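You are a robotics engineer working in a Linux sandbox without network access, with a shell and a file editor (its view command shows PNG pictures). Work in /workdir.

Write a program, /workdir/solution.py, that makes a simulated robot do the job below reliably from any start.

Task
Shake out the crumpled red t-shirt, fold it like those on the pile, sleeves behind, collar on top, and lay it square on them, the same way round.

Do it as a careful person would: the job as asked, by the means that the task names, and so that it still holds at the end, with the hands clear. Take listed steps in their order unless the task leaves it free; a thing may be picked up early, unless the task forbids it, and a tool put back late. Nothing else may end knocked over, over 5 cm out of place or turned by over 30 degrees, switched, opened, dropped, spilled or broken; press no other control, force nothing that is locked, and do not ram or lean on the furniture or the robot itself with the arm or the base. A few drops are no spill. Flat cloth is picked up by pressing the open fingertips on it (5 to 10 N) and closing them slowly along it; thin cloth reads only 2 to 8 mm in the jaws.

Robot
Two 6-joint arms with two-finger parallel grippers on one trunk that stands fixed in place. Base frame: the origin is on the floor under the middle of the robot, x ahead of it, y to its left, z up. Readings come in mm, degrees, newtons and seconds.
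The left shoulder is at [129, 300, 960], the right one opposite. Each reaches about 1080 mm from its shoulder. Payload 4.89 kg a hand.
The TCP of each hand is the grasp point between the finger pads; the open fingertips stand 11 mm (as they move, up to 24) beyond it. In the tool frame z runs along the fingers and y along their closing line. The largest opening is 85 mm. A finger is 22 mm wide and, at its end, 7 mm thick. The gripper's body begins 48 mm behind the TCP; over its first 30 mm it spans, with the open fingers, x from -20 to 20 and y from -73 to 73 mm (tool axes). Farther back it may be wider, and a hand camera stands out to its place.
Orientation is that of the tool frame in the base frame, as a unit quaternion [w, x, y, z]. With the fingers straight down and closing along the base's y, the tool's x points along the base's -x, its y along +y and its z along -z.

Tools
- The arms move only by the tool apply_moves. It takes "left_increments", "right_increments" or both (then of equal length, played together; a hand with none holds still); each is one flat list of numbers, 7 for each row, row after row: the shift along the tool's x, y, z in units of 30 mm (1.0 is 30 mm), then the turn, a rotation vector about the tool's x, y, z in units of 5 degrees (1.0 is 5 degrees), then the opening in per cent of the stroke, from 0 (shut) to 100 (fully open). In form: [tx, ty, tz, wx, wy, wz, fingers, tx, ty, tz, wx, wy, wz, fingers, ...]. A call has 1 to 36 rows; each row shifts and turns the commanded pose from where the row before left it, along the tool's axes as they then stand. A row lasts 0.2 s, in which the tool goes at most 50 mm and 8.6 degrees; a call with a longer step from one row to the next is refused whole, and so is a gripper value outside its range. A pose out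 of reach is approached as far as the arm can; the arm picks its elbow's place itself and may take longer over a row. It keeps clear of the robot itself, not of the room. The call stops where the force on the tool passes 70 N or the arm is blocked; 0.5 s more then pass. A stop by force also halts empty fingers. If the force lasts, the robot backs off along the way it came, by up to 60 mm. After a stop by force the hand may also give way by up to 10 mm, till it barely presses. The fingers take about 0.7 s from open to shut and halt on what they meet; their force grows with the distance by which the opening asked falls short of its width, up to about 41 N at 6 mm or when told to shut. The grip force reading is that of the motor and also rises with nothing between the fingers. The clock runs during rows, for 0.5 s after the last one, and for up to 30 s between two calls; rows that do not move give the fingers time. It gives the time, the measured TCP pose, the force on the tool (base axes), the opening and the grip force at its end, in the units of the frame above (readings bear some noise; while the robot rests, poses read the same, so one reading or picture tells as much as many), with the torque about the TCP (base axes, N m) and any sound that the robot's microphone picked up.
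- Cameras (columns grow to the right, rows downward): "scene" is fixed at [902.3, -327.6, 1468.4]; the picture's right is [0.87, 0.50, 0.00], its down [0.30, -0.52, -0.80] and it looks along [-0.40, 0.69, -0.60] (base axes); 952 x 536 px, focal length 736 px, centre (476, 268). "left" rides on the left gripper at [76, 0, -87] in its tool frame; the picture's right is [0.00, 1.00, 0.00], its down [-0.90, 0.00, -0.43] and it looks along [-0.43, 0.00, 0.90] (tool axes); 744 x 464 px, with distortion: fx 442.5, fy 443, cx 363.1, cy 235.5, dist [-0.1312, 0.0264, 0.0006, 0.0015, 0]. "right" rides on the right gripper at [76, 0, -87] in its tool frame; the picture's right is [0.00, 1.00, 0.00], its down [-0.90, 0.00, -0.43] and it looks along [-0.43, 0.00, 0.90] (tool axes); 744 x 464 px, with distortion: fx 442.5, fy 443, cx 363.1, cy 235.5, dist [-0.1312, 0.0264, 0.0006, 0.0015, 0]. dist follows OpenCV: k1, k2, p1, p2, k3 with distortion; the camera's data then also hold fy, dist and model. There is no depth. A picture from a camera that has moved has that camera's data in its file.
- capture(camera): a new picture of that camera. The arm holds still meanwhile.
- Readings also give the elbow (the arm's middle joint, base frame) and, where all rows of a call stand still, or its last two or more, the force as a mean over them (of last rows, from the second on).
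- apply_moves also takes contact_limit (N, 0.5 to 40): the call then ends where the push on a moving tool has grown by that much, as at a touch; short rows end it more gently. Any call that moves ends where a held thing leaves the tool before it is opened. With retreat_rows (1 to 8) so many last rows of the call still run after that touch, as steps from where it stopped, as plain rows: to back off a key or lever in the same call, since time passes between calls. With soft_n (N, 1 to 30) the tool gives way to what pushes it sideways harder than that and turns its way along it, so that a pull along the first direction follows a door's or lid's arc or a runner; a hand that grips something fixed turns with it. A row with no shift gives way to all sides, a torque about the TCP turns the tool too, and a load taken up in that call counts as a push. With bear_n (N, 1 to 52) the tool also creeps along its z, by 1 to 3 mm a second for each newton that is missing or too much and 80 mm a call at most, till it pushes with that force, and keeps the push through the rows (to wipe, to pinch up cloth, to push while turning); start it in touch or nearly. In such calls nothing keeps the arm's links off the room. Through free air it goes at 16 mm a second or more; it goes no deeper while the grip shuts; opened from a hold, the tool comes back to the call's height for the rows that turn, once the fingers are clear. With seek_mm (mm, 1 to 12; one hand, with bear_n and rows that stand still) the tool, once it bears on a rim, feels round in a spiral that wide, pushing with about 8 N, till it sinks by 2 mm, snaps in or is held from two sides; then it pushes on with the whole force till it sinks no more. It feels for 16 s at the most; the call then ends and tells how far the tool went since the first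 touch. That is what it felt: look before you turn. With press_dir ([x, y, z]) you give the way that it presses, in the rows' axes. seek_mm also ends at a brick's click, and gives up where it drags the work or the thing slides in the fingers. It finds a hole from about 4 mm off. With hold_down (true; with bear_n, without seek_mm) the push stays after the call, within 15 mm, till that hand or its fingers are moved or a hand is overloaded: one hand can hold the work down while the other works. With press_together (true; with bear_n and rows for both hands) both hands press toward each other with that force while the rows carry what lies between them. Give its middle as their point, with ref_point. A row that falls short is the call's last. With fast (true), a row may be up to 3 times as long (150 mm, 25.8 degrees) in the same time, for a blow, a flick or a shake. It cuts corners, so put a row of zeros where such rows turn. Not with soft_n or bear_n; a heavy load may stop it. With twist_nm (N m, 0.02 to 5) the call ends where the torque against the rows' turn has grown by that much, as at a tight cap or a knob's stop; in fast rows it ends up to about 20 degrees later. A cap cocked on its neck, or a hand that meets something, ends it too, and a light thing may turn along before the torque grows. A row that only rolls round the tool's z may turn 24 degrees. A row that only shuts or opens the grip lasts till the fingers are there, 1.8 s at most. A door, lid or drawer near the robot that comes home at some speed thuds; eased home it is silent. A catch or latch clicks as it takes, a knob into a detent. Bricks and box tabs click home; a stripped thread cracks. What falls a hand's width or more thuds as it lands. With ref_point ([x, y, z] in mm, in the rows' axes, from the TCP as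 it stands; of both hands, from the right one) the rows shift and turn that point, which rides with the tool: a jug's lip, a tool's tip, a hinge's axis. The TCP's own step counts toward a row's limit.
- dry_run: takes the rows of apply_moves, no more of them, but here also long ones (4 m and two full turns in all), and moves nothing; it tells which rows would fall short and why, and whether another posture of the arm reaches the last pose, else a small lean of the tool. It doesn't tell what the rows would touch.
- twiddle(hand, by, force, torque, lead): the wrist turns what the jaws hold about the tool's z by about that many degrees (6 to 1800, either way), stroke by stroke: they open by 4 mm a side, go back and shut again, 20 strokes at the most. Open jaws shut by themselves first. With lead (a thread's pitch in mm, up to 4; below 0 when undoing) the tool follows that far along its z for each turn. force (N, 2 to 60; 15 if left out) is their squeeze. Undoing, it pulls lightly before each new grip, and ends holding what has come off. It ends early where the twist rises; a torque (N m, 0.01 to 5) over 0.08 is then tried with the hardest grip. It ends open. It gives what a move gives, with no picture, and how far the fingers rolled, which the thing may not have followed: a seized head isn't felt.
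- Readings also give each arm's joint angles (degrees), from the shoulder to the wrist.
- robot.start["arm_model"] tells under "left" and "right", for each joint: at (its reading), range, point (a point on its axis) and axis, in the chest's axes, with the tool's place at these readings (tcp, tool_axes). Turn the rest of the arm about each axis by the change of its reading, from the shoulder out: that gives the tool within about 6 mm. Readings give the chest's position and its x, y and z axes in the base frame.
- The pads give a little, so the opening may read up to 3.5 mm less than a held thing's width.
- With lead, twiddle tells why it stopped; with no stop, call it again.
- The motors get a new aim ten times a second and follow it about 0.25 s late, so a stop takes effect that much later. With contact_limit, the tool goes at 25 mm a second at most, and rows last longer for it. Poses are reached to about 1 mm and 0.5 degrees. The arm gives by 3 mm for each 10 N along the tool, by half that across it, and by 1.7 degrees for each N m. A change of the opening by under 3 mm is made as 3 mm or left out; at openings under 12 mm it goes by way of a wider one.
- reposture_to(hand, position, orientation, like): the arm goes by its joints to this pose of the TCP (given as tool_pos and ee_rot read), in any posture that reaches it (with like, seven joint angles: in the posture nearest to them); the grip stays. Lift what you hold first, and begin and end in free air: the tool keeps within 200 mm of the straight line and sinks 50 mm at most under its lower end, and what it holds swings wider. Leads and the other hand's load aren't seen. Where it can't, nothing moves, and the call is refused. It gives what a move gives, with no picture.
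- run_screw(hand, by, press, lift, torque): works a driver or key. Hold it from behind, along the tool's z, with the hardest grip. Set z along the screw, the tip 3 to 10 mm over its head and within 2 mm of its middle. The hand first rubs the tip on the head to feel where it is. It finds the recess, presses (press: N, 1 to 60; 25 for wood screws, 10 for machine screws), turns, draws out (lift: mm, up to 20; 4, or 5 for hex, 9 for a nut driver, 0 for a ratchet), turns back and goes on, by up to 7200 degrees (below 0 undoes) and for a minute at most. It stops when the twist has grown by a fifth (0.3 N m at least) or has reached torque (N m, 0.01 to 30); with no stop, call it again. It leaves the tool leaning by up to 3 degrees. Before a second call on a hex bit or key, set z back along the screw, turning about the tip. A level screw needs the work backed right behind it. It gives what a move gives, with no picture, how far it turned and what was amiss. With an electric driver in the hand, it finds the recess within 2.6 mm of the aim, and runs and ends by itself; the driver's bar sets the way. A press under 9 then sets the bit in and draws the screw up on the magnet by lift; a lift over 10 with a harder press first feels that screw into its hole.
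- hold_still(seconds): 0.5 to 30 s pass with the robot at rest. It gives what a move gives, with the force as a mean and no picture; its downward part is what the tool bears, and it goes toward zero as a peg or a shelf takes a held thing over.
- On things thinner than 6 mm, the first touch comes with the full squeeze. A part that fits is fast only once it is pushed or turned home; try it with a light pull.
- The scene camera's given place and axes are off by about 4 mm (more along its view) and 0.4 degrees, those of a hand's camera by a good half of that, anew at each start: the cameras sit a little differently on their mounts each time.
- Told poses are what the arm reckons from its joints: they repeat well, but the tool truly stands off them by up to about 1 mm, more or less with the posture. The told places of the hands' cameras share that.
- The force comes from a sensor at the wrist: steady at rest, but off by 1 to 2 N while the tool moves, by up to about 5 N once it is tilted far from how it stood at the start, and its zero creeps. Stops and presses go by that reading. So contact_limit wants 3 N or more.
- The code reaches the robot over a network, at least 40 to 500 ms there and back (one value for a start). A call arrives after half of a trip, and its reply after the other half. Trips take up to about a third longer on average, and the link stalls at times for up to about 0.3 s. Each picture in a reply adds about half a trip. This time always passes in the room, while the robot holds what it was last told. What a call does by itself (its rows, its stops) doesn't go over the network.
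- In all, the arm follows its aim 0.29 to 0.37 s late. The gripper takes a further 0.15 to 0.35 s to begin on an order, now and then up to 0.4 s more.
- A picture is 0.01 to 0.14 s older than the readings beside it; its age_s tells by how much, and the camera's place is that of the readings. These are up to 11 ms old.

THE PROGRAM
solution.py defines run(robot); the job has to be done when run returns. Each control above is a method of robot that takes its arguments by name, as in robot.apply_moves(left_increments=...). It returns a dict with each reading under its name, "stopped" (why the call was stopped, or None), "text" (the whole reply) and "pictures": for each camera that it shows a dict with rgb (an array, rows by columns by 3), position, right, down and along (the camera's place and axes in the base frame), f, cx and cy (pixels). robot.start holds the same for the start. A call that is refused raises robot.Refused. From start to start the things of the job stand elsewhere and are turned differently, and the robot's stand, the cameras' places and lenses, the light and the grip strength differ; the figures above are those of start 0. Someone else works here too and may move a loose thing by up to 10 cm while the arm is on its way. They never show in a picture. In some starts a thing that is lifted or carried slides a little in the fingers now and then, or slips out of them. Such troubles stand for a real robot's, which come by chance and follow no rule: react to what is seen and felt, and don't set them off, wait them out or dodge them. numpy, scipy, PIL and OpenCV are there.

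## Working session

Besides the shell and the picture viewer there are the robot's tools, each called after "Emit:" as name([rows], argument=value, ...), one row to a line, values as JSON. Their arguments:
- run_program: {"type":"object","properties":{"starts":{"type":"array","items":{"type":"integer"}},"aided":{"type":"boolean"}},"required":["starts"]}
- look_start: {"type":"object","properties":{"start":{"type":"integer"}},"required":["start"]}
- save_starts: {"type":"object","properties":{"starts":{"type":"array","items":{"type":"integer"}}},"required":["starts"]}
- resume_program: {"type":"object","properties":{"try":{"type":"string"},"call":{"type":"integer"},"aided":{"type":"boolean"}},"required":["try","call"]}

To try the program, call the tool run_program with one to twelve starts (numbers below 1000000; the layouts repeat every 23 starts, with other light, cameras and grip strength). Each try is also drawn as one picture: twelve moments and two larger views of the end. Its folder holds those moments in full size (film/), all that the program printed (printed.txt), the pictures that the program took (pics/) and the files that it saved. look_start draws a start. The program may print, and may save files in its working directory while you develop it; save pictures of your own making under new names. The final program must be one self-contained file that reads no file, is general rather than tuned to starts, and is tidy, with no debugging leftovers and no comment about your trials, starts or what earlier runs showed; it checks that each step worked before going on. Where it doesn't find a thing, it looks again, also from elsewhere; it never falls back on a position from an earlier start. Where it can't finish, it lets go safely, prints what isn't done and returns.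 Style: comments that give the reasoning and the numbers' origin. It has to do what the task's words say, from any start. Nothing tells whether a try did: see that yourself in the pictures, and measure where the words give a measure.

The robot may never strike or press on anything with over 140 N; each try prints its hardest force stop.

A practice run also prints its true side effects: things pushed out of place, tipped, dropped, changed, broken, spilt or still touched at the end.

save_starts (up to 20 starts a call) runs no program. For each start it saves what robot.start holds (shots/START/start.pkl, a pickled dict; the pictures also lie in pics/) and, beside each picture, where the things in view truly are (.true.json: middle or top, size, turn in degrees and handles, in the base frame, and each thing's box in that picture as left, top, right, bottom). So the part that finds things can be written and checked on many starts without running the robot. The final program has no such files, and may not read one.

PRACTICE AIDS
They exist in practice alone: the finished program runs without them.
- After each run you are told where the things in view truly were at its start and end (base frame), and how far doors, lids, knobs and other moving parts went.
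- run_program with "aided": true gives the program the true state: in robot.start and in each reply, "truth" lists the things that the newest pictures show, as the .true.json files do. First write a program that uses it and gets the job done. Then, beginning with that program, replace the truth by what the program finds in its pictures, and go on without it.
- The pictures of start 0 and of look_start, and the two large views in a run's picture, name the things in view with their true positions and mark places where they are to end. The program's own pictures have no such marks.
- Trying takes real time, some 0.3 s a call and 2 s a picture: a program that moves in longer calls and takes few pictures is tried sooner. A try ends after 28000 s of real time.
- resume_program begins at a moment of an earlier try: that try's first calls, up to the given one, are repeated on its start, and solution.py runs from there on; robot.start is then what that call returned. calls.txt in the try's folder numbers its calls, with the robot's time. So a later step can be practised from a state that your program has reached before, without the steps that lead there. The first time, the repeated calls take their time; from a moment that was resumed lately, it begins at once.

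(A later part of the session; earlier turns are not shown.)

View /workdir/out/a.png

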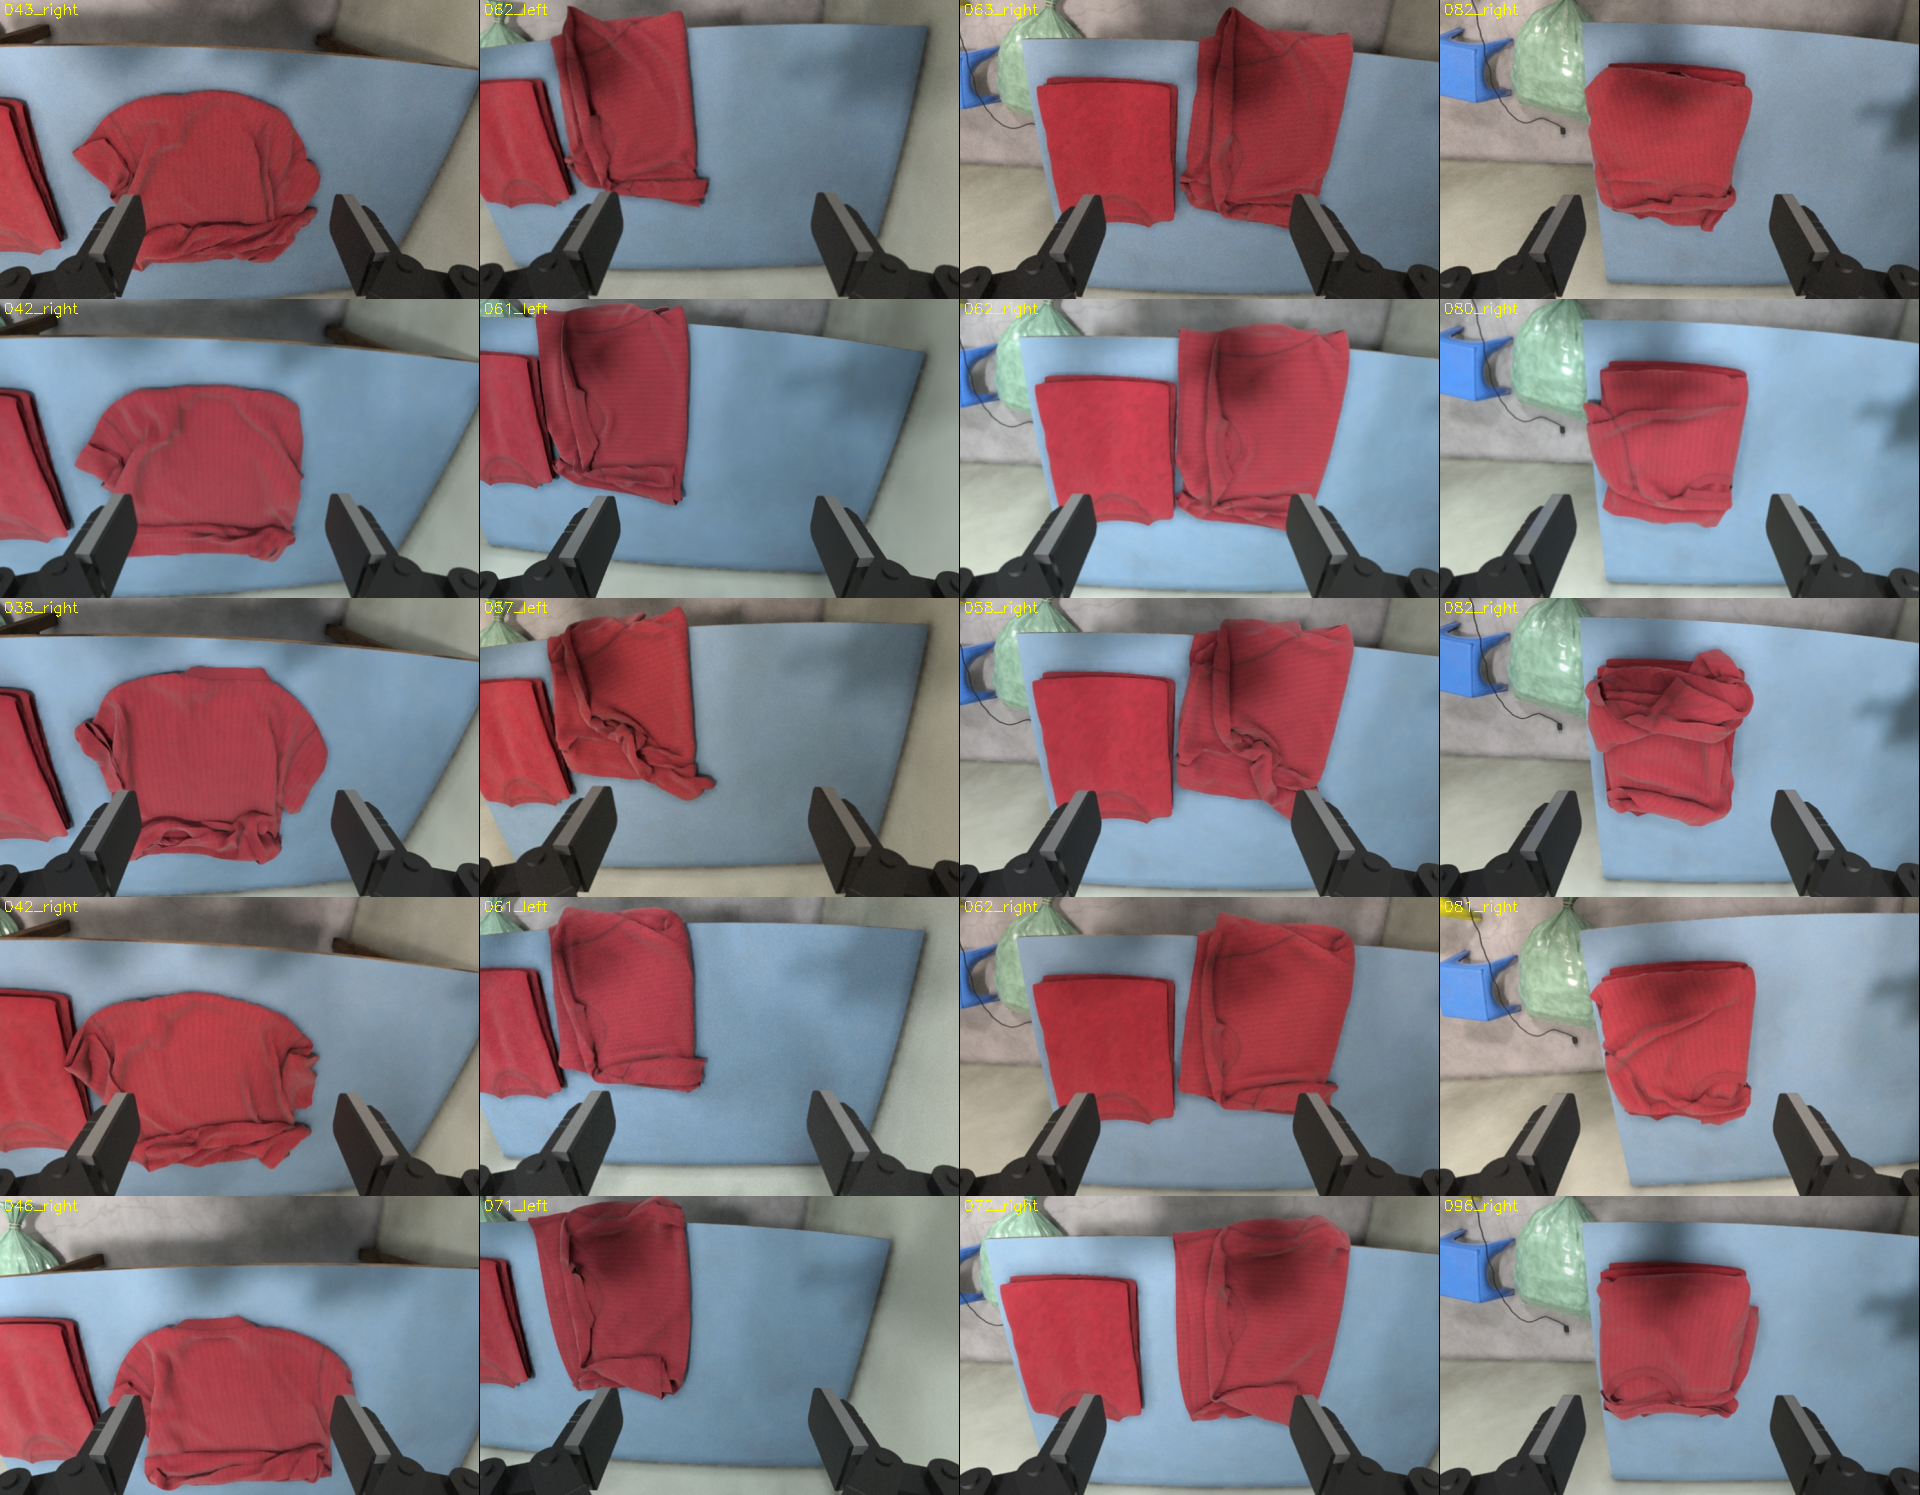

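```bash
cd /workdir; ls; wc -l sol/*.py dev/*.py; nproc; free -g
```

```text
dev
out
pics
runs
shots
sol
solution.py
start0
   270 sol/a_motion.py
    96 sol/b_vision.py
   143 dev/base.py
    30 dev/collar.py
    10 dev/e1.py
   154 dev/e2.py
   237 dev/e3.py
   293 dev/e4.py
   323 dev/e5.py
   300 dev/e6.py
   226 dev/fake.py
    46 dev/geo.py
    29 dev/kin.py
    36 dev/kinfake.py
    35 dev/log.py
    16 dev/m0.py
     9 dev/m1.py
     8 dev/m2.py
    16 dev/m3.py
    13 dev/mont.py
    24 dev/o.py
    14 dev/pinches.py
    28 dev/t1.py
    19 dev/t2.py
    15 dev/t_collar.py
    18 dev/v1.py
    14 dev/v2.py
  2422 total
2
               total        used        free      shared  buff/cache   available
Mem:               3           0           3           0           0           3
Swap:              0           0           0
```

```bash
cd /workdir; cat sol/a_motion.py sol/b_vision.py
```

```text
import numpy as np
import cv2
from scipy import ndimage, optimize, spatial
from scipy.spatial.transform import Rotation

HANDS = ("left", "right")
SIDE = {"left": 1.0, "right": -1.0}
EX, EY, EZ = np.eye(3)


class Setback(Exception):
    """A step did not work. The shirt is put down and taken up anew."""


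def unit(v):
    return np.asarray(v, float) / max(np.linalg.norm(v), 1e-9)


def heading(degrees):
    return np.array([np.cos(np.radians(degrees)), np.sin(np.radians(degrees)), 0.0])


def at(xy, z):
    return np.array([xy[0], xy[1], z], float)


# ---------------------------------------------------------------------------------------------
# The arms. Lengths in mm, from robot.start["arm_model"].
# ---------------------------------------------------------------------------------------------

BASE = {hand: np.array([60.0, 420.0 * SIDE[hand], 960.0]) for hand in HANDS}
UPPER_ARM, FOREARM, WRIST_OFFSET, WRIST_LINK, WRIST_TO_TCP = 425.0, 392.0, 134.0, 100.0, 242.0
TIP = 24.0  # the shut fingertips stand this far beyond the TCP; all paths are theirs
STROKE = 85.0


def frame(azimuth, tilt, roll):
    """Tool axes with the fingers leaning by tilt from straight down towards azimuth."""
    angles = np.stack(np.broadcast_arrays(azimuth, 180.0 - np.asarray(tilt), roll), -1)
    return Rotation.from_euler("ZYZ", angles, degrees=True).as_matrix()


def tip_reach(opening):
    """How far the fingertips stand beyond the TCP: they swing back as the jaws open."""
    return 24.4 - 13.4 * (abs(opening - 12.0) / 73.0) ** 2.2


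def _choices():
    grid = np.meshgrid(np.arange(-75, 76, 15), np.arange(10, 101, 10), np.arange(-180, 180, 15))
    upright = frame(0.0, 0.0, np.arange(-180, 180, 7.5))
    return np.concatenate([upright, frame(*(g.ravel() for g in grid))])


# Orientations to choose from, with azimuths counted from the way the arm points.
CHOICES = _choices()
# Radii of the balls that arm_state() strings along an arm, from the shoulder to the fingers.
BALL_RADII = np.array([65.0] * 2 + [55.0] * 5 + [50.0] * 3 + [48.0] * 3 + [24.0] * 4 + [15.0] * 2)


def arm_state(hand, tip, axes):
    """Joint angles (rad), reach to spare and covering balls for each of the tool frames axes."""
    side, base = SIDE[hand], BASE[hand]
    x, y, z = axes[:, :, 0], axes[:, :, 1], axes[:, :, 2]
    tcp = tip - TIP * z
    wrist = tcp - WRIST_TO_TCP * z
    out = wrist - base
    radius = np.hypot(out[:, 0], out[:, 1])
    pan = np.arctan2(out[:, 1], out[:, 0]) + side * np.arcsin(WRIST_OFFSET / np.maximum(radius, WRIST_OFFSET))
    ahead = np.stack([np.cos(pan), np.sin(pan), 0 * pan], -1)
    inward = -side * np.cross(EZ, ahead)
    pitch = np.arctan2((z * ahead).sum(-1), -z[:, 2])
    link = ahead * np.cos(pitch)[:, None] + EZ * np.sin(pitch)[:, None]
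    root = wrist - WRIST_LINK * link
    far, high = ((root - base) * ahead).sum(-1), root[:, 2] - base[2]
    span = np.hypot(far, high)
    bend = np.arccos(np.clip((span ** 2 - UPPER_ARM ** 2 - FOREARM ** 2) / (2 * UPPER_ARM * FOREARM), -1, 1))
    lift = np.arctan2(far, high) - np.arctan2(FOREARM * np.sin(bend), UPPER_ARM + FOREARM * np.cos(bend))
    yaw = np.arcsin(np.clip((z * inward).sum(-1), -1, 1))
    roll = np.arctan2((y * link).sum(-1), -(x * link).sum(-1))
    elbow = base + UPPER_ARM * (ahead * np.sin(lift)[:, None] + EZ * np.cos(lift)[:, None])
    forearm_end = root - 127 * inward
    balls = [(base + elbow) / 2 + 138 * inward, elbow + 138 * inward]
    balls += [elbow + share * (forearm_end - elbow) for share in (0, 0.25, 0.5, 0.75, 1)]
    balls += [root - 165 * inward, root - 60 * inward, root, wrist, tcp - 175 * z, tcp - 115 * z]
    balls += [tcp - 87 * z + 76 * x, tcp - 100 * z - 50 * x, tcp - 60 * z + 40 * y, tcp - 60 * z - 40 * y]
    balls += [tcp - 25 * z, tcp + 5 * z]
    joints = np.stack([pan, lift, bend, pitch, yaw, roll], -1)
    return joints, UPPER_ARM + FOREARM - span, np.stack(balls, 1)


def wish(x=(0, 0, 0), y=(0, 0, 0), z=(0, 0, 0)):
    """Where the tool's axes should point; a vector's length says how much that matters."""
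    return np.array([x, y, z], float).T


class Way:
    """A waypoint of the fingertips, reached at step mm a row (0.2 s).

    With level, both fingertips have to stand equally high there, as for a pinch."""

    def __init__(self, point, wishes=wish(z=-0.3 * EZ), step=140.0, level=False):
        self.point, self.wishes, self.step, self.level = np.array(point, float), wishes, step, level


class Arms:
    """Moves the fingertips along given lines and picks tool orientations that make this possible.

    The shirt is as large as the space that both arms share, so most poses are reached only with
    the tool leaning the right way, and the forearms pass close to the wall and to each other."""

    def __init__(self, robot):
        self.robot = robot
        self.reading = robot.start
        self.aim = {hand: self.measured(hand) for hand in HANDS}
        self.opening = {hand: STROKE if self.width(hand) > 20 else 0.0 for hand in HANDS}
        self.holding = set()
        self.clearance = lambda balls: np.full(len(balls), np.inf)

    def measured(self, hand):
        w, x, y, z = self.reading[hand + "_ee_rot"]
        axes = Rotation.from_quat([x, y, z, w]).as_matrix()
        return np.array(self.reading[hand + "_tool_pos"]) + TIP * axes[:, 2], axes

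    def width(self, hand):
        return self.reading[hand + "_width"]

    def tip(self, hand):
        return self.aim[hand][0].copy()

    def axes(self, hand):
        return self.aim[hand][1]

    def balls(self, hand):
        return arm_state(hand, self.tip(hand), self.axes(hand)[None])[2][0]

    def rate(self, hand, way, other_balls):
        """The orientations worth trying at a waypoint, with their joints, balls and costs."""
        out = way.point - BASE[hand]
        axes = Rotation.from_euler("z", np.arctan2(out[1], out[0])).as_matrix() @ CHOICES
        if way.level:
            axes = axes[(abs(axes[:, 2, 1]) < 0.01) & (axes[:, 2, 2] < -0.6)]
        joints, spare, balls = arm_state(hand, way.point, axes)
        # Faults in mm or degrees: out of reach, wrist near its singularity (90) or roll limit (175),
        # elbow folded up, wrist over the arm's own base, too near the room.
        degrees = np.degrees(joints)
        fault = np.max([1 - spare, abs(degrees[:, 4]) - 62, abs(degrees[:, 5]) - 168, degrees[:, 2] - 145,
                        230 - np.hypot(*(balls[:, 10] - BASE[hand])[:, :2].T), -self.clearance(balls)], 0)
        keep = np.flatnonzero(fault <= max(0.0, np.sort(fault)[min(40, len(fault) - 1)]))
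        axes, joints, spare, balls, fault = axes[keep], joints[keep], spare[keep], balls[keep], fault[keep]
        gaps = spatial.distance.cdist(balls.reshape(-1, 3), other_balls) - BALL_RADII
        gap = (gaps.min(1).reshape(len(balls), -1) - BALL_RADII).min(1)
        fault = np.maximum(np.maximum(fault, 25 - gap), 0)
        cost = (np.linalg.norm(way.wishes, axis=0).sum() - (axes * way.wishes).sum((1, 2))
                + 0.5 * np.clip(1 - spare / 25, 0, 1) ** 2 + 0.5 * np.clip(1 - gap / 70, 0, 1) ** 2
                + 2 * (fault > 0) + 0.5 * fault)
        return axes, joints, balls, cost, fault

    def plan(self, hand, ways, other_balls):
        """The cheapest run of orientations along the waypoints, by dynamic programming."""
        weights = np.array([0.3, 0.3, 0.3, 1.0, 1.0, 0.8])
        before = arm_state(hand, self.tip(hand), self.axes(hand)[None])[0] * weights
        total, stages = np.zeros(1), []
        for way, obstacle in zip(ways, other_balls):
            axes, joints, balls, cost, fault = self.rate(hand, way, obstacle)
            alive = np.argsort(total)[:400]
            paths = spatial.distance.cdist(joints * weights, before[alive], "sqeuclidean") + total[alive]
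            stages.append((axes, balls, fault, alive[paths.argmin(1)]))
            total, before = paths.min(1) + cost, joints * weights
        index, run = total.argmin(), []
        for axes, balls, fault, parent in reversed(stages):
            run.append((axes[index], balls[index], fault[index]))
            index = parent[index]
        return run[::-1]

    def reaches(self, hand, way):
        return self.rate(hand, way, np.full((len(BALL_RADII), 3), 1e4))[4].min() == 0

    def move(self, left=(), right=(), **options):
        """Both hands pass their n-th waypoints together; a hand with fewer stays at its last."""
        given = {hand: list(ways) for hand, ways in zip(HANDS, (left, right)) if len(ways)}
        count = max(len(ways) for ways in given.values())
        fine = {hand: [] for hand in given}
        last = {hand: Way(self.tip(hand), ways[0].wishes) for hand, ways in given.items()}
        for n in range(count):
            goal = {hand: ways[min(n, len(ways) - 1)] for hand, ways in given.items()}
            # Pieces of 120 mm are short enough for what holds at their ends to hold between them.
            pieces = 1 + int(max(np.linalg.norm(goal[h].point - last[h].point) for h in given) // 120)
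            for hand in given:
                a, b = last[hand], goal[hand]
                fine[hand] += [Way(a.point + s * (b.point - a.point), a.wishes + s * (b.wishes - a.wishes),
                                   b.step, b.level and s == 1) for s in np.arange(1, pieces + 1) / pieces]
            last = goal
        length = len(next(iter(fine.values())))
        # An arm that is yet to be planned counts only with its fingertips.
        balls = {hand: [np.tile(way.point, (len(BALL_RADII), 1)) + 1e4 * (BALL_RADII > 20)[:, None]
                        for way in fine[hand]] if hand in given else [self.balls(hand)] * length
                 for hand in HANDS}
        runs = {}
        for hand in list(given) * len(given):
            if hand not in runs or max(fault for run in runs.values() for _, _, fault in run) > 0:
                other = HANDS[hand == "left"]
                runs[hand] = self.plan(hand, fine[hand], balls[other])
                balls[hand] = [placed for _, placed, _ in runs[hand]]
        self.fault = max(fault for run in runs.values() for _, _, fault in run)
        rows = {hand: [] for hand in given}
        here = {hand: self.aim[hand] for hand in given}
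        for n in range(length):
            there = {hand: (fine[hand][n].point, runs[hand][n][0]) for hand in given}
            turn = {hand: Rotation.from_matrix(here[hand][1].T @ there[hand][1]).as_rotvec() for hand in given}
            # A fast row may turn by 25.8 degrees; 20 leaves the wrist time to follow.
            steps = max(max(np.linalg.norm(there[h][0] - here[h][0]) / fine[h][n].step,
                            np.degrees(np.linalg.norm(turn[h])) / 20) for h in given)
            steps = max(1, int(np.ceil(steps - 1e-6)))
            for hand in given:
                (a, axes), b = here[hand], there[hand][0]
                rows[hand] += [(a + s * (b - a), axes @ Rotation.from_rotvec(s * turn[hand]).as_matrix(),
                                self.opening[hand]) for s in np.arange(1, steps + 1) / steps]
            here = there
        return self.play(rows, **options)

    def shift(self, shifts, openings=None, **options):
        """One row for each of a hand's shifts from where it stands now, without turning it."""
        rows = {}
        for hand, offsets in shifts.items():
            jaws = np.broadcast_to(self.opening[hand] if openings is None else openings, len(offsets))
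            rows[hand] = [(self.tip(hand) + offset, self.axes(hand), jaw) for offset, jaw in zip(offsets, jaws)]
        return self.play(rows, **options)

    def play(self, rows, **options):
        """Runs rows of (fingertip point, tool axes, opening in mm). True if a touch ended them."""
        for first in range(0, len(next(iter(rows.values()))), 36):
            call, fast = {}, False
            for hand, track in rows.items():
                increments = []
                for tip, axes, opening in track[first:first + 36]:
                    old_tip, old_axes = self.aim[hand]
                    step = old_axes.T @ (tip - TIP * axes[:, 2] - old_tip + TIP * old_axes[:, 2])
                    turn = Rotation.from_matrix(old_axes.T @ axes).as_rotvec(degrees=True)
                    fast |= np.linalg.norm(step) > 49.5 or np.linalg.norm(turn) > 8.5
                    increments += [*step / 30, *turn / 5, min(100.0, 100 * opening / STROKE)]
                    self.aim[hand], self.opening[hand] = (tip, axes), opening
                call[hand + "_increments"] = [round(float(v), 5) for v in increments]
            if fast:
                call["fast"] = True
            self.reading = self.robot.apply_moves(**call, **options)
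            stopped = self.reading["stopped"]
            for hand in rows:
                if stopped or np.linalg.norm(self.measured(hand)[0] - self.tip(hand)) > 8:
                    self.aim[hand] = self.measured(hand)
            self.check_hold()
            if stopped and "contact_limit" in options:
                return True
            if stopped:
                raise Setback(f"a move was stopped ({stopped})")
        return False

    def check_hold(self):
        # Empty jaws read 0.0 mm, two layers of this cloth 2.3 mm or more.
        lost = {hand for hand in self.holding if self.width(hand) < 0.6}
        self.holding -= lost
        if lost:
            raise Setback("the cloth slipped out of the " + " and ".join(sorted(lost)) + " hand")

    def rest(self, seconds):
        self.reading = self.robot.hold_still(seconds=seconds)
        self.check_hold()

    def picture(self, camera):
        return self.robot.capture(camera=camera)["pictures"][camera]


# ---------------------------------------------------------------------------------------------
# Seeing. Cloth that lies flat is measured on a map of the table, made from the hands' pictures.
# ---------------------------------------------------------------------------------------------

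CELL = 2.0
MAP_X, MAP_Y = np.arange(400.0, 1400.0, CELL), np.arange(-700.0, 1000.0, CELL)
MAP = np.stack(np.meshgrid(MAP_X, MAP_Y, indexing="ij"), -1)


def project(picture, points):
    """Pixel coordinates of points of the base frame; far outside for points not in view."""
    axes = np.array([picture[name] for name in ("right", "down", "along")])
    x, y, depth = np.moveaxis((np.asarray(points) - picture["position"]) @ axes.T, -1, 0)
    x, y = x / np.maximum(depth, 1e-3), y / np.maximum(depth, 1e-3)
    r2 = np.minimum(x * x + y * y, 2.0)
    k1, k2, p1, p2, k3 = picture.get("dist", np.zeros(5))
    radial = 1 + r2 * (k1 + r2 * (k2 + r2 * k3))
    u = picture["cx"] + picture["f"] * (x * radial + 2 * p1 * x * y + p2 * (r2 + 2 * x * x))
    v = picture["cy"] + picture.get("fy", picture["f"]) * (y * radial + p1 * (r2 + 2 * y * y) + 2 * p2 * x * y)
    return np.where((r2 < 2.0)[..., None], np.stack([u, v], -1), -1e4).astype(np.float32)


def colours(picture, points):
    """The picture's colours at a 2-D array of points; black where it shows none."""
    image = cv2.GaussianBlur(np.asarray(picture["rgb"], np.float32), (0, 0), 0.7)
    return cv2.remap(image, project(picture, points), None, cv2.INTER_LINEAR)


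def redness(rgb):
    """About 0.5 on the shirts, in light and shade, 0.05 on walls and floor, -0.2 on the table."""
    return (rgb[..., 0] - (rgb[..., 1] + rgb[..., 2]) / 2) / (rgb[..., 0] + 20.0) * 0.85


def is_red(rgb):
    return (redness(rgb) > 0.2) & (rgb[..., 2] > 0.7 * rgb[..., 1])


def is_table(rgb):
    """Blueness is judged against the table's own in this picture: the cameras' casts differ."""
    blueness = (rgb[..., 2] - rgb[..., 0]) / (rgb[..., 2] + rgb[..., 0] + 10.0)
    seen = (rgb.sum(-1) > 0) & ~is_red(rgb)
    own = np.percentile(blueness[seen], 85) if seen.any() else 1.0
    return seen & (blueness > own - 0.085)


def disc(diameter):
    cells = 2 * int(diameter / CELL / 2) + 1
    return cv2.getStructuringElement(cv2.MORPH_ELLIPSE, (cells, cells))


def morph(mask, operation, diameter):
    return cv2.morphologyEx(mask.astype(np.uint8), operation, disc(diameter)).astype(bool)


def largest(mask):
    labels, count = ndimage.label(mask)
    return labels == 1 + np.bincount(labels.ravel())[1:].argmax() if count else mask


def outline(mask):
    """The border of the mask's largest part in mm, a point every 2 mm, anticlockwise."""
    contour = max(cv2.findContours(mask.astype(np.uint8), cv2.RETR_EXTERNAL, cv2.CHAIN_APPROX_NONE)[0], key=len)
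    points = ndimage.gaussian_filter1d(MAP[contour[:, 0, 1], contour[:, 0, 0]], 1.0, axis=0, mode="wrap")
    run = np.r_[0, np.cumsum(np.linalg.norm(np.diff(points, axis=0), axis=1))]
    points = np.stack([np.interp(np.arange(0, run[-1], 2.0), run, column) for column in points.T], -1)
    return points if cv2.contourArea(points.astype(np.float32), True) > 0 else points[::-1]


def lookup(layer, points, order=0):
    cells = np.moveaxis((np.asarray(points)[..., :2] - MAP[0, 0]) / CELL, -1, 0)
    return ndimage.map_coordinates(layer, cells, order=order, mode="nearest")


def map_of(pictures, height):
    """Where the plane at this height shows red, and where bare table. The rest is hidden or beyond.

    A heap's sides spread over the table differently in each picture, so a place counts as red
    only if no picture shows the table there."""
    points = np.concatenate([MAP, np.full(MAP.shape[:2] + (1,), height)], -1)
    views = [colours(picture, points) for picture in pictures]
    bare = np.any([morph(is_table(view), cv2.MORPH_OPEN, 6) for view in views], 0)
    red = np.any([is_red(view) for view in views], 0) & ~bare
    return morph(morph(red, cv2.MORPH_CLOSE, 6), cv2.MORPH_OPEN, 6), bare


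def corners_of(border, span=36.0):
    """The outline's convex corners, sharpest first, as (tip, direction into the cloth, angle)."""
    shift = int(span / 2)
    ahead, behind = np.roll(border, -shift, 0) - border, np.roll(border, shift, 0) - border
    first = np.arctan2(ahead[:, 1], ahead[:, 0])
    angle = (np.arctan2(behind[:, 1], behind[:, 0]) - first) % (2 * np.pi)
    peaks = np.flatnonzero((angle == ndimage.minimum_filter1d(angle, shift, mode="wrap")) & (angle < 2.6))
    return [(border[i], heading(np.degrees(first[i] + angle[i] / 2))[:2], np.degrees(angle[i]))
            for i in peaks[np.argsort(angle[peaks])]]
```

```bash
cd /workdir; cat dev/collar.py dev/log.py dev/e5.py
```

```text
# The shirt's top edge as (across from its middle, back from the collar's tips), measured on the flat shirt.
TOP_EDGE = np.array([(0, 10), (40, 7), (72, 0), (85, 22), (139, 39), (192, 59), (357, 164)], float)


def left_of(direction):
    return np.array([-direction[1], direction[0]])


def on_top_edge(middle, up, across):
    return middle + np.multiply.outer(across, left_of(up)) - np.multiply.outer(np.interp(np.abs(across), *TOP_EDGE.T), up)


def find_collar(border, near, expected):
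    """The middle between the collar's tips, the way it points, and the misfit in mm."""
    nearest = spatial.cKDTree(border)

    def misfit(pose):
        return nearest.query(on_top_edge(pose[:2], heading(pose[2])[:2], np.arange(-104.0, 105.0, 4.0)))[0].mean()

    poses = []
    for i in np.flatnonzero(np.linalg.norm(border - near, axis=1) < 60):
        up = left_of(unit(border[i - 28] - border[(i + 28) % len(border)]))
        if up @ expected > 0.94:
            poses.append(np.r_[border[i] + 9 * up, np.degrees(np.arctan2(up[1], up[0]))])
    if not poses:
        raise Setback("the collar does not show")
    start = min(poses, key=misfit)
    fit = optimize.minimize(misfit, start, method="Nelder-Mead",
                            options=dict(initial_simplex=start + 3 * np.eye(4, 3), xatol=0.3, fatol=0.02))
    return fit.x[:2], heading(fit.x[2])[:2], fit.fun

import time, traceback, builtins
LOG = open("log.txt", "w"); T0 = time.time()
def note(*a):
    LOG.write(" ".join(np.array2string(v.round(), separator=",", max_line_width=999).replace(" ", "").replace(".", "").replace("\n", "") if isinstance(v, np.ndarray) else str(v) for v in a) + "\n"); LOG.flush()
class Logged:
    def __init__(s, robot):
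        s.robot, s.start, s.Refused, s.n, s.truth = robot, robot.start, robot.Refused, 0, None
        s.keep(robot.start)
    def keep(s, r):
        for t in r.get("truth") or []:
            if t["name"] == "red t-shirt": s.truth = t; return True
    def who(s):
        return "/".join(f.name for f in traceback.extract_stack() if f.filename.endswith("solution.py") and f.name not in ("who", "show", "apply_moves", "hold_still", "play", "move", "shift", "run", "<module>", "capture", "picture", "<listcomp>", "do"))
    def show(s, r, n):
        s.n += 1
        extra = [l for l in r["text"].split("\n") if l and not any(k in l for k in ("_pos", "_rot", "_force", "mean force", "torque", "width", "joint angles", "elbow", "chest", "allow a turn")) and not l.startswith("t:")]
        note(f"[{s.n} t={r['t']} r={time.time()-T0:.0f} n={n}]", s.who(), *[v for h in HANDS for v in (h[0].upper(), np.array(r[h + '_tool_pos']), r[h + '_width'], np.array(r[h + '_contact_force']))], r["stopped"] or "", *extra)
        return r
    def apply_moves(s, **k):
        return s.show(s.robot.apply_moves(**k), len(k.get("left_increments") or k["right_increments"]) // 7)
    def hold_still(s, **k):
        return s.show(s.robot.hold_still(**k), 0)
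    def capture(s, **k):
        r = s.robot.capture(**k); s.n += 1
        if s.keep(r): note(f"  {s.n} pic", k["camera"], np.array(s.truth["own_corners"]), np.array(s.truth["neck"]), s.truth.get("lies_open"), s.truth.get("top_z"), np.array(s.truth.get("corners", [0])))
        else: note(f"  {s.n} pic", k["camera"])
        return r
_move = Arms.move
def move(self, *a, **k):
    self.fault = 0
    try: return _move(self, *a, **k)
    finally:
        if self.fault > 0: note("   FAULT", round(self.fault, 1))
Arms.move = move

TABLE = 740.0
HALF_WIDTH, LENGTH, SLEEVE = 225.0, 672.0, 357.0
DOWN = wish(z=-0.3 * EZ)
ACROSS = wish(y=1.5 * EY, z=-0.3 * EZ)


def looking(azimuth=0.0, tilt=0.0, roll=0.0):
    return 3 * frame(azimuth, tilt, roll)


def fit_line(points):
    vx, vy, x0, y0 = cv2.fitLine(points.astype(np.float32), cv2.DIST_HUBER, 2.0, 0.01, 0.01).ravel().astype(float)
    direction = np.array([vx, vy]) * np.sign((points[-1] - points[0]) @ [vx, vy])
    return np.array([x0, y0]), direction, np.percentile(abs((points - [x0, y0]) @ [-vy, vx]), 90)


def left_of(direction):
    return np.array([-direction[1], direction[0]])


def crossing(mask, origin, direction, reach=750.0):
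    run = np.arange(-reach, reach, 1.0)
    inside = run[largest(lookup(mask, origin + np.outer(run, direction)))]
    return (inside[0], inside[-1]) if len(inside) else (0.0, 0.0)


class Job:
    def __init__(self, robot, v):
        self.robot, self.v = robot, v
        self.arms = Arms(robot)
        self.ideal = robot.robot.ideal if type(robot.robot).__name__ == 'Fake' else (lambda *a: 0)

    def clearance(self, balls):
        x, y, z = np.moveaxis(balls, -1, 0)
        over_pile = (abs(x - self.pile[0]) < 186 + BALL_RADII) & (abs(y - self.pile[1]) < 143 + BALL_RADII)
        below = np.where(over_pile, 779.0, np.where(x > self.front - BALL_RADII, TABLE, 0.0))
        gaps = np.minimum(self.wall - y, self.back - x) - 25
        gaps[:, :-2] = np.minimum(gaps, z - below - 5)[:, :-2]
        return (gaps - BALL_RADII).min(1)

    def view(self, **places):
        ways = {}
        for h, p in places.items():
            self.arms.opening[h] = STROKE
            ways[h] = [Way(p if len(p) == 3 else at(p, 1290), looking())]
        self.arms.move(**ways)
        return [self.arms.picture(h) for h in places]

    def survey(self):
        pictures = self.view(left=(650, 300), right=(630, -200))
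        red, bare = map_of(pictures, TABLE)
        top = largest(morph(red | bare, cv2.MORPH_OPEN, 60))
        rows, columns = np.flatnonzero(top.sum(1) > 150), np.flatnonzero(top.sum(0) > 100)
        self.front, self.back, self.wall = MAP_X[rows[0]], MAP_X[rows[-1]], MAP_Y[columns[-1]]
        red, _ = map_of(pictures[1:], 775)
        m = largest(morph(red & (MAP[..., 1] < self.wall - 860), cv2.MORPH_OPEN, 100))
        lo, hi = MAP[m].min(0), MAP[m].max(0)
        self.pile = np.array([lo[0] + 189, (lo[1] + hi[1]) / 2])
        note("room", self.front, self.back, self.wall, self.pile, lo, hi)
        self.arms.clearance = self.clearance

    def pinch(self, spots, opening=42.0, thick=3.3):
        arms, v = self.arms, self.v
        for attempt in range(2):
            ways = {}
            for h, (xy, wishes) in spots.items():
                arms.opening[h] = opening
                ways[h] = [Way(at(xy, TABLE + 80), wishes), Way(at(xy, TABLE + 16), 2 * wishes, 40, level=True)][attempt:]
            arms.move(**ways)
            for h in spots:
                if not arms.shift({h: np.outer(-3.0 * np.arange(1, 8), EZ)}, contact_limit=4):
                    raise Setback("no touch")
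            jaws = np.array([1, 0.7, 0.35, 0]) * opening
            shifts = {}
            for h in spots:
                axes = arms.axes(h)
                note("   pinch", h, arms.tip(h), "z", axes[:, 2] * 100, "x", axes[:, 0] * 100)
                shifts[h] = np.outer(-v["press"] - attempt + (tip_reach(opening) - tip_reach(jaws)) * axes[2, 2], EZ)
            arms.shift(shifts, jaws)
            arms.holding |= set(spots)
            spots = {h: spot for h, spot in spots.items() if arms.width(h) < thick}
            if not spots or attempt:
                break
            arms.holding -= set(spots)
            arms.shift({h: [0.1 * EZ, 0.2 * EZ, 1.5 * EZ, 10 * EZ] for h in spots}, [opening * 0.4, opening * 0.8, opening, opening])
            opening += 8
        arms.check_hold()

    def let_go(self, hands, opening=40.0):
        arms = self.arms
        arms.holding -= set(hands)
        shifts = {}
        for h in hands:
            back = -arms.axes(h)[:, 2]
            lift = EZ * abs(arms.axes(h)[2, 1]) * opening / 2
            shifts[h] = [lift / 2, lift, lift + 0.1 * EZ, lift + 25 * back + 3 * EZ, lift + 60 * back + 20 * EZ]
        arms.shift(shifts, [opening / 2] + [opening] * 4)

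    def shake(self, hands, way=-90 * EZ, times=2):
        self.arms.shift({h: [way, way, 0 * way, 0 * way] * times for h in hands})

    def carry(self, path, middle, span, wishes=ACROSS, rise=0.0, **options):
        """path rows: x, z, step"""
        return self.arms.move(**{h: [Way((p[0], middle + SIDE[h] * span / 2, p[1] + SIDE[h] * rise / 2), wishes + (p[3] if len(p) > 3 else 0), p[2]) for p in path] for h in HANDS}, **options)

    def span(self):
        return np.linalg.norm(self.arms.tip("left") - self.arms.tip("right"))

    def tighten(self, longest, force=4, slack=12):
        arms = self.arms
        more = unit(arms.tip("left") - arms.tip("right")) * (longest - self.span()) / 2
        arms.shift({h: np.outer(np.arange(1, 21) / 20, SIDE[h] * more) for h in HANDS}, contact_limit=force)
        note("taut", self.span())
        return self.span() - slack

    def truth(self):
        t = self.robot.truth
        return np.array(t["own_corners"], float), np.array(t["neck"], float)

    def cloth(self, pictures, height=TABLE + 3):
        red, bare = map_of(pictures, height)
        return largest(red & (MAP[..., 1] > self.pile[1] + 158) & (MAP[..., 0] > self.front - 20))

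    def corner(self, h, p, inward):
        close = np.cross(EZ, at(inward, 0))
        close *= np.sign(close @ np.cross(EZ, at(p, 0) - BASE[h]))
        return {h: (p[:2], wish(y=close, z=-0.5 * EZ))}

    def take_first_corner(self):
        oc, _ = self.truth(); c = np.array(self.robot.truth["centre"])
        inward = heading(np.degrees(np.arctan2(*(c - oc[0])[1::-1])) + 51)
        self.pinch(self.corner("left", oc[0] + 17 * inward, inward))

    def take_second_corner(self):
        arms, v = self.arms, self.v
        arms.opening["right"] = STROKE
        top = np.array([760, self.pile[1] + 440, 1600])
        way = unit(at(top - BASE["right"], 0))
        w = wish(z=3 * way, x=-2 * EZ)
        target = top - v["depth"] * EZ
        arms.move(left=[Way(arms.tip("left") + [-20, 0, 150], step=70), Way(top, step=100)], right=[Way(arms.tip("right")), Way(target - 330 * way + 60 * EZ, w)])
        self.shake(["left"], times=1)
        arms.picture("right")
        arms.move(right=[Way(target - 150 * way, w), Way(target + 25 * way, w, 60)])
        arms.shift({"right": [EZ * 0.1, EZ * 0.2]}, [30, 0])
        arms.holding.add("right")
        arms.check_hold()
        span = self.span() - 15
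        for attempt in range(2):
            mid = self.pile[1] + 630 - span / 2
            self.carry([(700, 1380, 80)], mid, span)
            self.shake(HANDS, -70 * EZ, 1)
            self.carry([(610, 1260, 70), (620, 1170, 45), (1020, 810, 45)], mid, span)
            self.let_go(["right"], 50)
            self.ideal(1, mid)
            border = outline(self.cloth(self.view(right=(620, self.pile[1] + 260, 1230))))
            oc, _ = self.truth()
            cs = corners_of(border)
            tip, inward, angle = min(cs, key=lambda c: np.linalg.norm(c[0] - oc[1, :2]))
            note("B", tip, angle, oc[1], "dist", np.linalg.norm(tip - arms.tip("left")[:2]))
            if np.linalg.norm(tip - oc[1, :2]) < 30:
                break
            tip, inward, angle = min([c for c in cs if c[0][0] > 600], key=lambda c: c[0][0])
            self.pinch(self.corner("right", tip + 32 * inward, inward))
            span = self.span()
        else:
            raise Setback("no B")
        self.pinch(self.corner("right", tip + v["bin"] * inward, inward))

    def shake_out(self):
        arms, v = self.arms, self.v
        mid = min(self.pile[1] + 420, 200)
        arms.move(**{h: [Way(arms.tip(h) + [0, 0, 120], step=70), Way((750, mid + SIDE[h] * 180, 1480), ACROSS, 90)] for h in HANDS})
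        span = self.tighten(470)
        self.carry([(750, 1480, 40)], mid, span)
        self.shake(HANDS, -v["shake"] * EX)
        down = TABLE + LENGTH - 10
        self.carry([(635, down + 50, 60), (635, down + 40, 60), (1005, down - 330, 50)], mid, span)
        self.let_go(["right"])
        self.ideal(2, mid)
        cloth = self.cloth(self.view(right=(580, mid - 40, 1080)))
        near = MAP[cloth]
        neck = near[near[:, 0] < near[:, 0].min() + 45].mean(0)
        border = outline(cloth)
        i = np.where(border[:, 0] < neck[0] + 110, abs(np.linalg.norm(border - neck, axis=1) - v["neck"]) + 1e3 * (border[:, 1] < neck[1]), 1e4).argmin()
        along = unit(border[(i + 10) % len(border)] - border[i - 10])
        note("neck", neck, self.truth()[1], "edge", border[i])
        self.pinch({"right": (border[i] + 15 * left_of(along), wish(x=at(along, 0) * 1.2, z=-0.5 * EZ))})

    def lay_on_side(self):
        arms, v = self.arms, self.v
        span, mid, rise = 580, self.pile[1] + 550, v["rise"]
        arms.move(left=[Way(arms.tip("left") + [-40, 40, 60], DOWN, 70), Way((760, mid + span / 2, 1360 + rise / 2), ACROSS, 90)],
                  right=[Way(arms.tip("right") + [20, -20, 140], DOWN, 70), Way((760, mid - span / 2, 1360 - rise / 2), DOWN, 90)])
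        span = self.tighten(710)
        flat = np.sqrt(span ** 2 - rise ** 2)
        wishes = {"left": wish(y=0.7 * EY, z=-0.3 * EZ), "right": DOWN}
        def go(*poses):
            arms.move(**{h: [Way((p[i], mid + SIDE[h] * np.sqrt(span ** 2 - (p[0] - p[1]) ** 2 - p[3] ** 2) / 2, p[2] + SIDE[h] * p[3] / 2), wishes[h], p[4]) for p in poses] for i, h in enumerate(HANDS)})
        go((760, 760, 1360, rise, 40))
        self.shake(HANDS, -v["shake"] * EX, v["times"])
        arms.picture("scene")
        far = 1000
        while not arms.reaches("right", Way((far + 6, mid - span / 2, 785))): far -= 5
        x, z = v["edge"]
        go((x, x, 1340, rise, 70), (x, x, z, rise, 50), (x, x, z - 2, rise, 50), (far + 70, far, 790, 10, 45))
        self.let_go(HANDS)
        self.ideal(3, mid)

    def fold_sides(self):
        arms, v = self.arms, self.v
        mid = self.pile[1] + 550
        cloth = self.cloth(self.view(left=(640, mid + 170, 1270), right=(630, mid - 230, 1200)))
        oc, neck = self.truth()
        cells = MAP[cloth]
        hem = cells[:, 1].max()
        ys = np.arange(hem - 330, hem - 70, 4.0)
        seam = np.array([[cells[abs(cells[:, 1] - y) < 1.5, 0].min(), y] for y in ys])
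        point, down, wobble = fit_line(seam)
        across = -left_of(down)
        origin = point + across * (HALF_WIDTH - 143)
        top, bottom = crossing(cloth, origin, down)
        corner = crossing(cloth, point + 25 * across, down)[1]
        note("side", point, oc[1], "down", down * 100, "length", bottom - top, "wobble", wobble, "corner", bottom - corner)
        if not 590 < bottom - top < 680 or wobble > 10:
            raise Setback("side")
        p2, p1 = origin + (bottom - v["jin"]) * down, origin + (top + v["jin"]) * down
        w = wish(x=-1.5 * at(down, 0), z=-EZ)
        self.pinch({"left": (p2, w), "right": (p1, w)}, v["jop"])
        span = self.span() - 10
        mid = self.pile[1] + 143 + 30 + 40 + v["jin"] + span / 2
        ridge = v["jop"] / 2
        line = wish(x=-1.5 * EY, z=-0.3 * EZ)
        near = 630.0
        turn, fall = 286 - ridge + v["extra"], 143 + SLEEVE - ridge
        x0 = near + 286 - (SLEEVE - 143)
        arms.move(**{h: [Way(arms.tip(h) + [20, 0, 130], line, 45), Way((800, mid + SIDE[h] * span / 2, TABLE + fall + 90), line, 70)] for h in HANDS})
        span = self.tighten(span + 70, 3, v["jslack"])
        self.carry([(800, TABLE + fall + 90, 40)], mid, span, line)
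        self.shake(HANDS, v["jshake"], 2)
        arms.picture("scene")
        lean = wish(z=2 * unit(1.3 * EX - EZ))
        s = v["step"]
        self.carry([(x0 - 30, TABLE + fall + 40, 40), (x0 - 30, TABLE + fall + 35, 40), (x0 - 30, TABLE + fall + 30, 40), (near + 286, TABLE + turn, s), (near + 286, TABLE + turn, s), (near + 286, TABLE + turn, s),
                    (near + ridge + 45, TABLE + 55, s, lean), (near + ridge, TABLE + 18, 25, lean)], mid, span, line)
        self.let_go(HANDS, 30)
        self.ideal(4, mid)

    def fold_onto_pile(self):
        arms, v = self.arms, self.v
        mid = self.pile[1] + 530
        cloth = self.cloth(self.view(left=(650, mid + 130, 1270), right=(640, mid - 290, 1150)), TABLE + 6)
        cells = MAP[cloth]
        ys = np.arange(cells[:, 1].min() + 80, cells[:, 1].max() - 30, 20.0)
        edges = np.array([[f(cells[abs(cells[:, 1] - y) < 1.5, 0]) for f in (np.min, np.max)] for y in ys])
        note("strip", cells.min(0), cells.max(0), edges.T)
        origin, down, _ = fit_line(np.c_[edges.mean(1), ys])
        across = -left_of(down)
        top = (cells @ down).min()
        middle = origin + down * (top + v["half"] - origin @ down)
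        near, far = crossing(cloth, middle, across)
        note("length", np.percentile(cells @ down, 99.5) - top, "width", far - near, "middle", middle)
        if not 230 < far - near < 340: raise Setback("strip")
        pr, pl = middle + (near + v["hin"]) * across, middle + (far - v["hin"]) * across
        w = wish(x=-1.5 * at(across, 0), z=-EZ)
        self.pinch({"left": (pl, w), "right": (pr, w)}, v["hop"], 3.6)
        span = self.span() + 5
        ridge = v["hop"] / 2
        drop = v["half"] - ridge
        py, top = self.pile[1], 781.0
        far = self.pile[0] + 175
        def pose(c, a, step, extra=DOWN):
            return {h: Way(np.array(c) + SIDE[h] * span / 2 * heading(a), wish(x=-1.5 * heading(a)) + extra, step) for h in HANDS}
        def go(poses):
            arms.move(**{h: [p[h] for p in poses] for h in HANDS})
        c = (pl + pr) / 2
        high = top + drop + 45
        a0 = np.degrees(np.arctan2(across[1], across[0]))
        go([pose(at(c, 860), a0, 40), pose(at(c - [0, 50], high), a0 + 10, 55)])
        arms.picture("scene")
        x = far + 10
        while x > far - 120 and not all(arms.reaches("left", Way((x, py + span / 2, top + drop + dz))) for dz in (22, -70)): x -= 4
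        throw = (far + v["beyond"] - x) * v["gain"]
        note("touch", x, throw)
        go([pose((800, (c[1] + py) / 2, high), 50, 60), pose((x - throw - 40, py, high), 90, 60), pose((x, py, top + drop + 22), 90, 40)])
        arms.shift({h: [-throw * EX * k for k in (0.2, 0.4, 0.6, 0.8, 1, 1, 1)] for h in HANDS})
        arms.picture("left")
        arms.shift({h: [[throw / 2, 0, 0], [throw, 0, -3], [throw, 0, -18], [throw - 2, 0, -80], [throw - 6, 0, -95]] for h in HANDS})
        arms.picture("left"); arms.picture("right"); arms.picture("scene")
        end = far - v["half"] + ridge + 5
        lean = wish(z=2 * unit(1.5 * EX - EZ))
        go([pose((end + 50, py, top + 62), 90, v["step"], lean), pose((end, py, top + 22), 90, 25, lean)])
        arms.picture("right")
        self.let_go(HANDS, 30)
        self.view(left=(620, py + 420, 1200), right=(700, py, 1150))
        arms.picture("scene")

BASEV = dict(depth=660, shake=90, times=2, step=45, bin=30, neck=105, rise=30, edge=(545, 1150), jin=24, jop=42, press=1.3, jslack=8, jshake=-60 * EX,
             extra=5, half=362, hin=24, hop=48, beyond=25, gain=1.0)
VARS = {758: {}, 773: dict(rise=-20, shake=120, edge=(560, 1230), jop=52, hop=60, press=2.0, jshake=-50 * EZ),
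        760: dict(rise=80, shake=110, times=3, step=34, extra=-5, hin=18, hop=54, press=1.6),
        799: dict(), 789: dict(), 743: dict(rise=0, edge=(520, 1100), gain=1.1, jin=30)}
STAGES = ["survey", "take_first_corner", "take_second_corner", "shake_out", "lay_on_side", "fold_sides", "fold_onto_pile"]

def run(robot):
    robot = Logged(robot)
    stages = STAGES
    if robot.start["t"] > 5:
        job = Job(robot, {**BASEV})
        job.front, job.back, job.wall, job.pile = 590, 1290, 698, np.array([851.0, -333.0])
        job.arms.clearance = job.clearance
        stages = STAGES[5:]
    else:
        c = robot.truth["centre"][0]
        job = Job(robot, {**BASEV, **VARS[min(VARS, key=lambda k: abs(k - c))]})
    note(job.v)
    try:
        for stage in stages:
            getattr(job, stage)()
    except Exception:
        note(traceback.format_exc())
        for c in ("scene", "left", "right"): robot.capture(camera=c)
```

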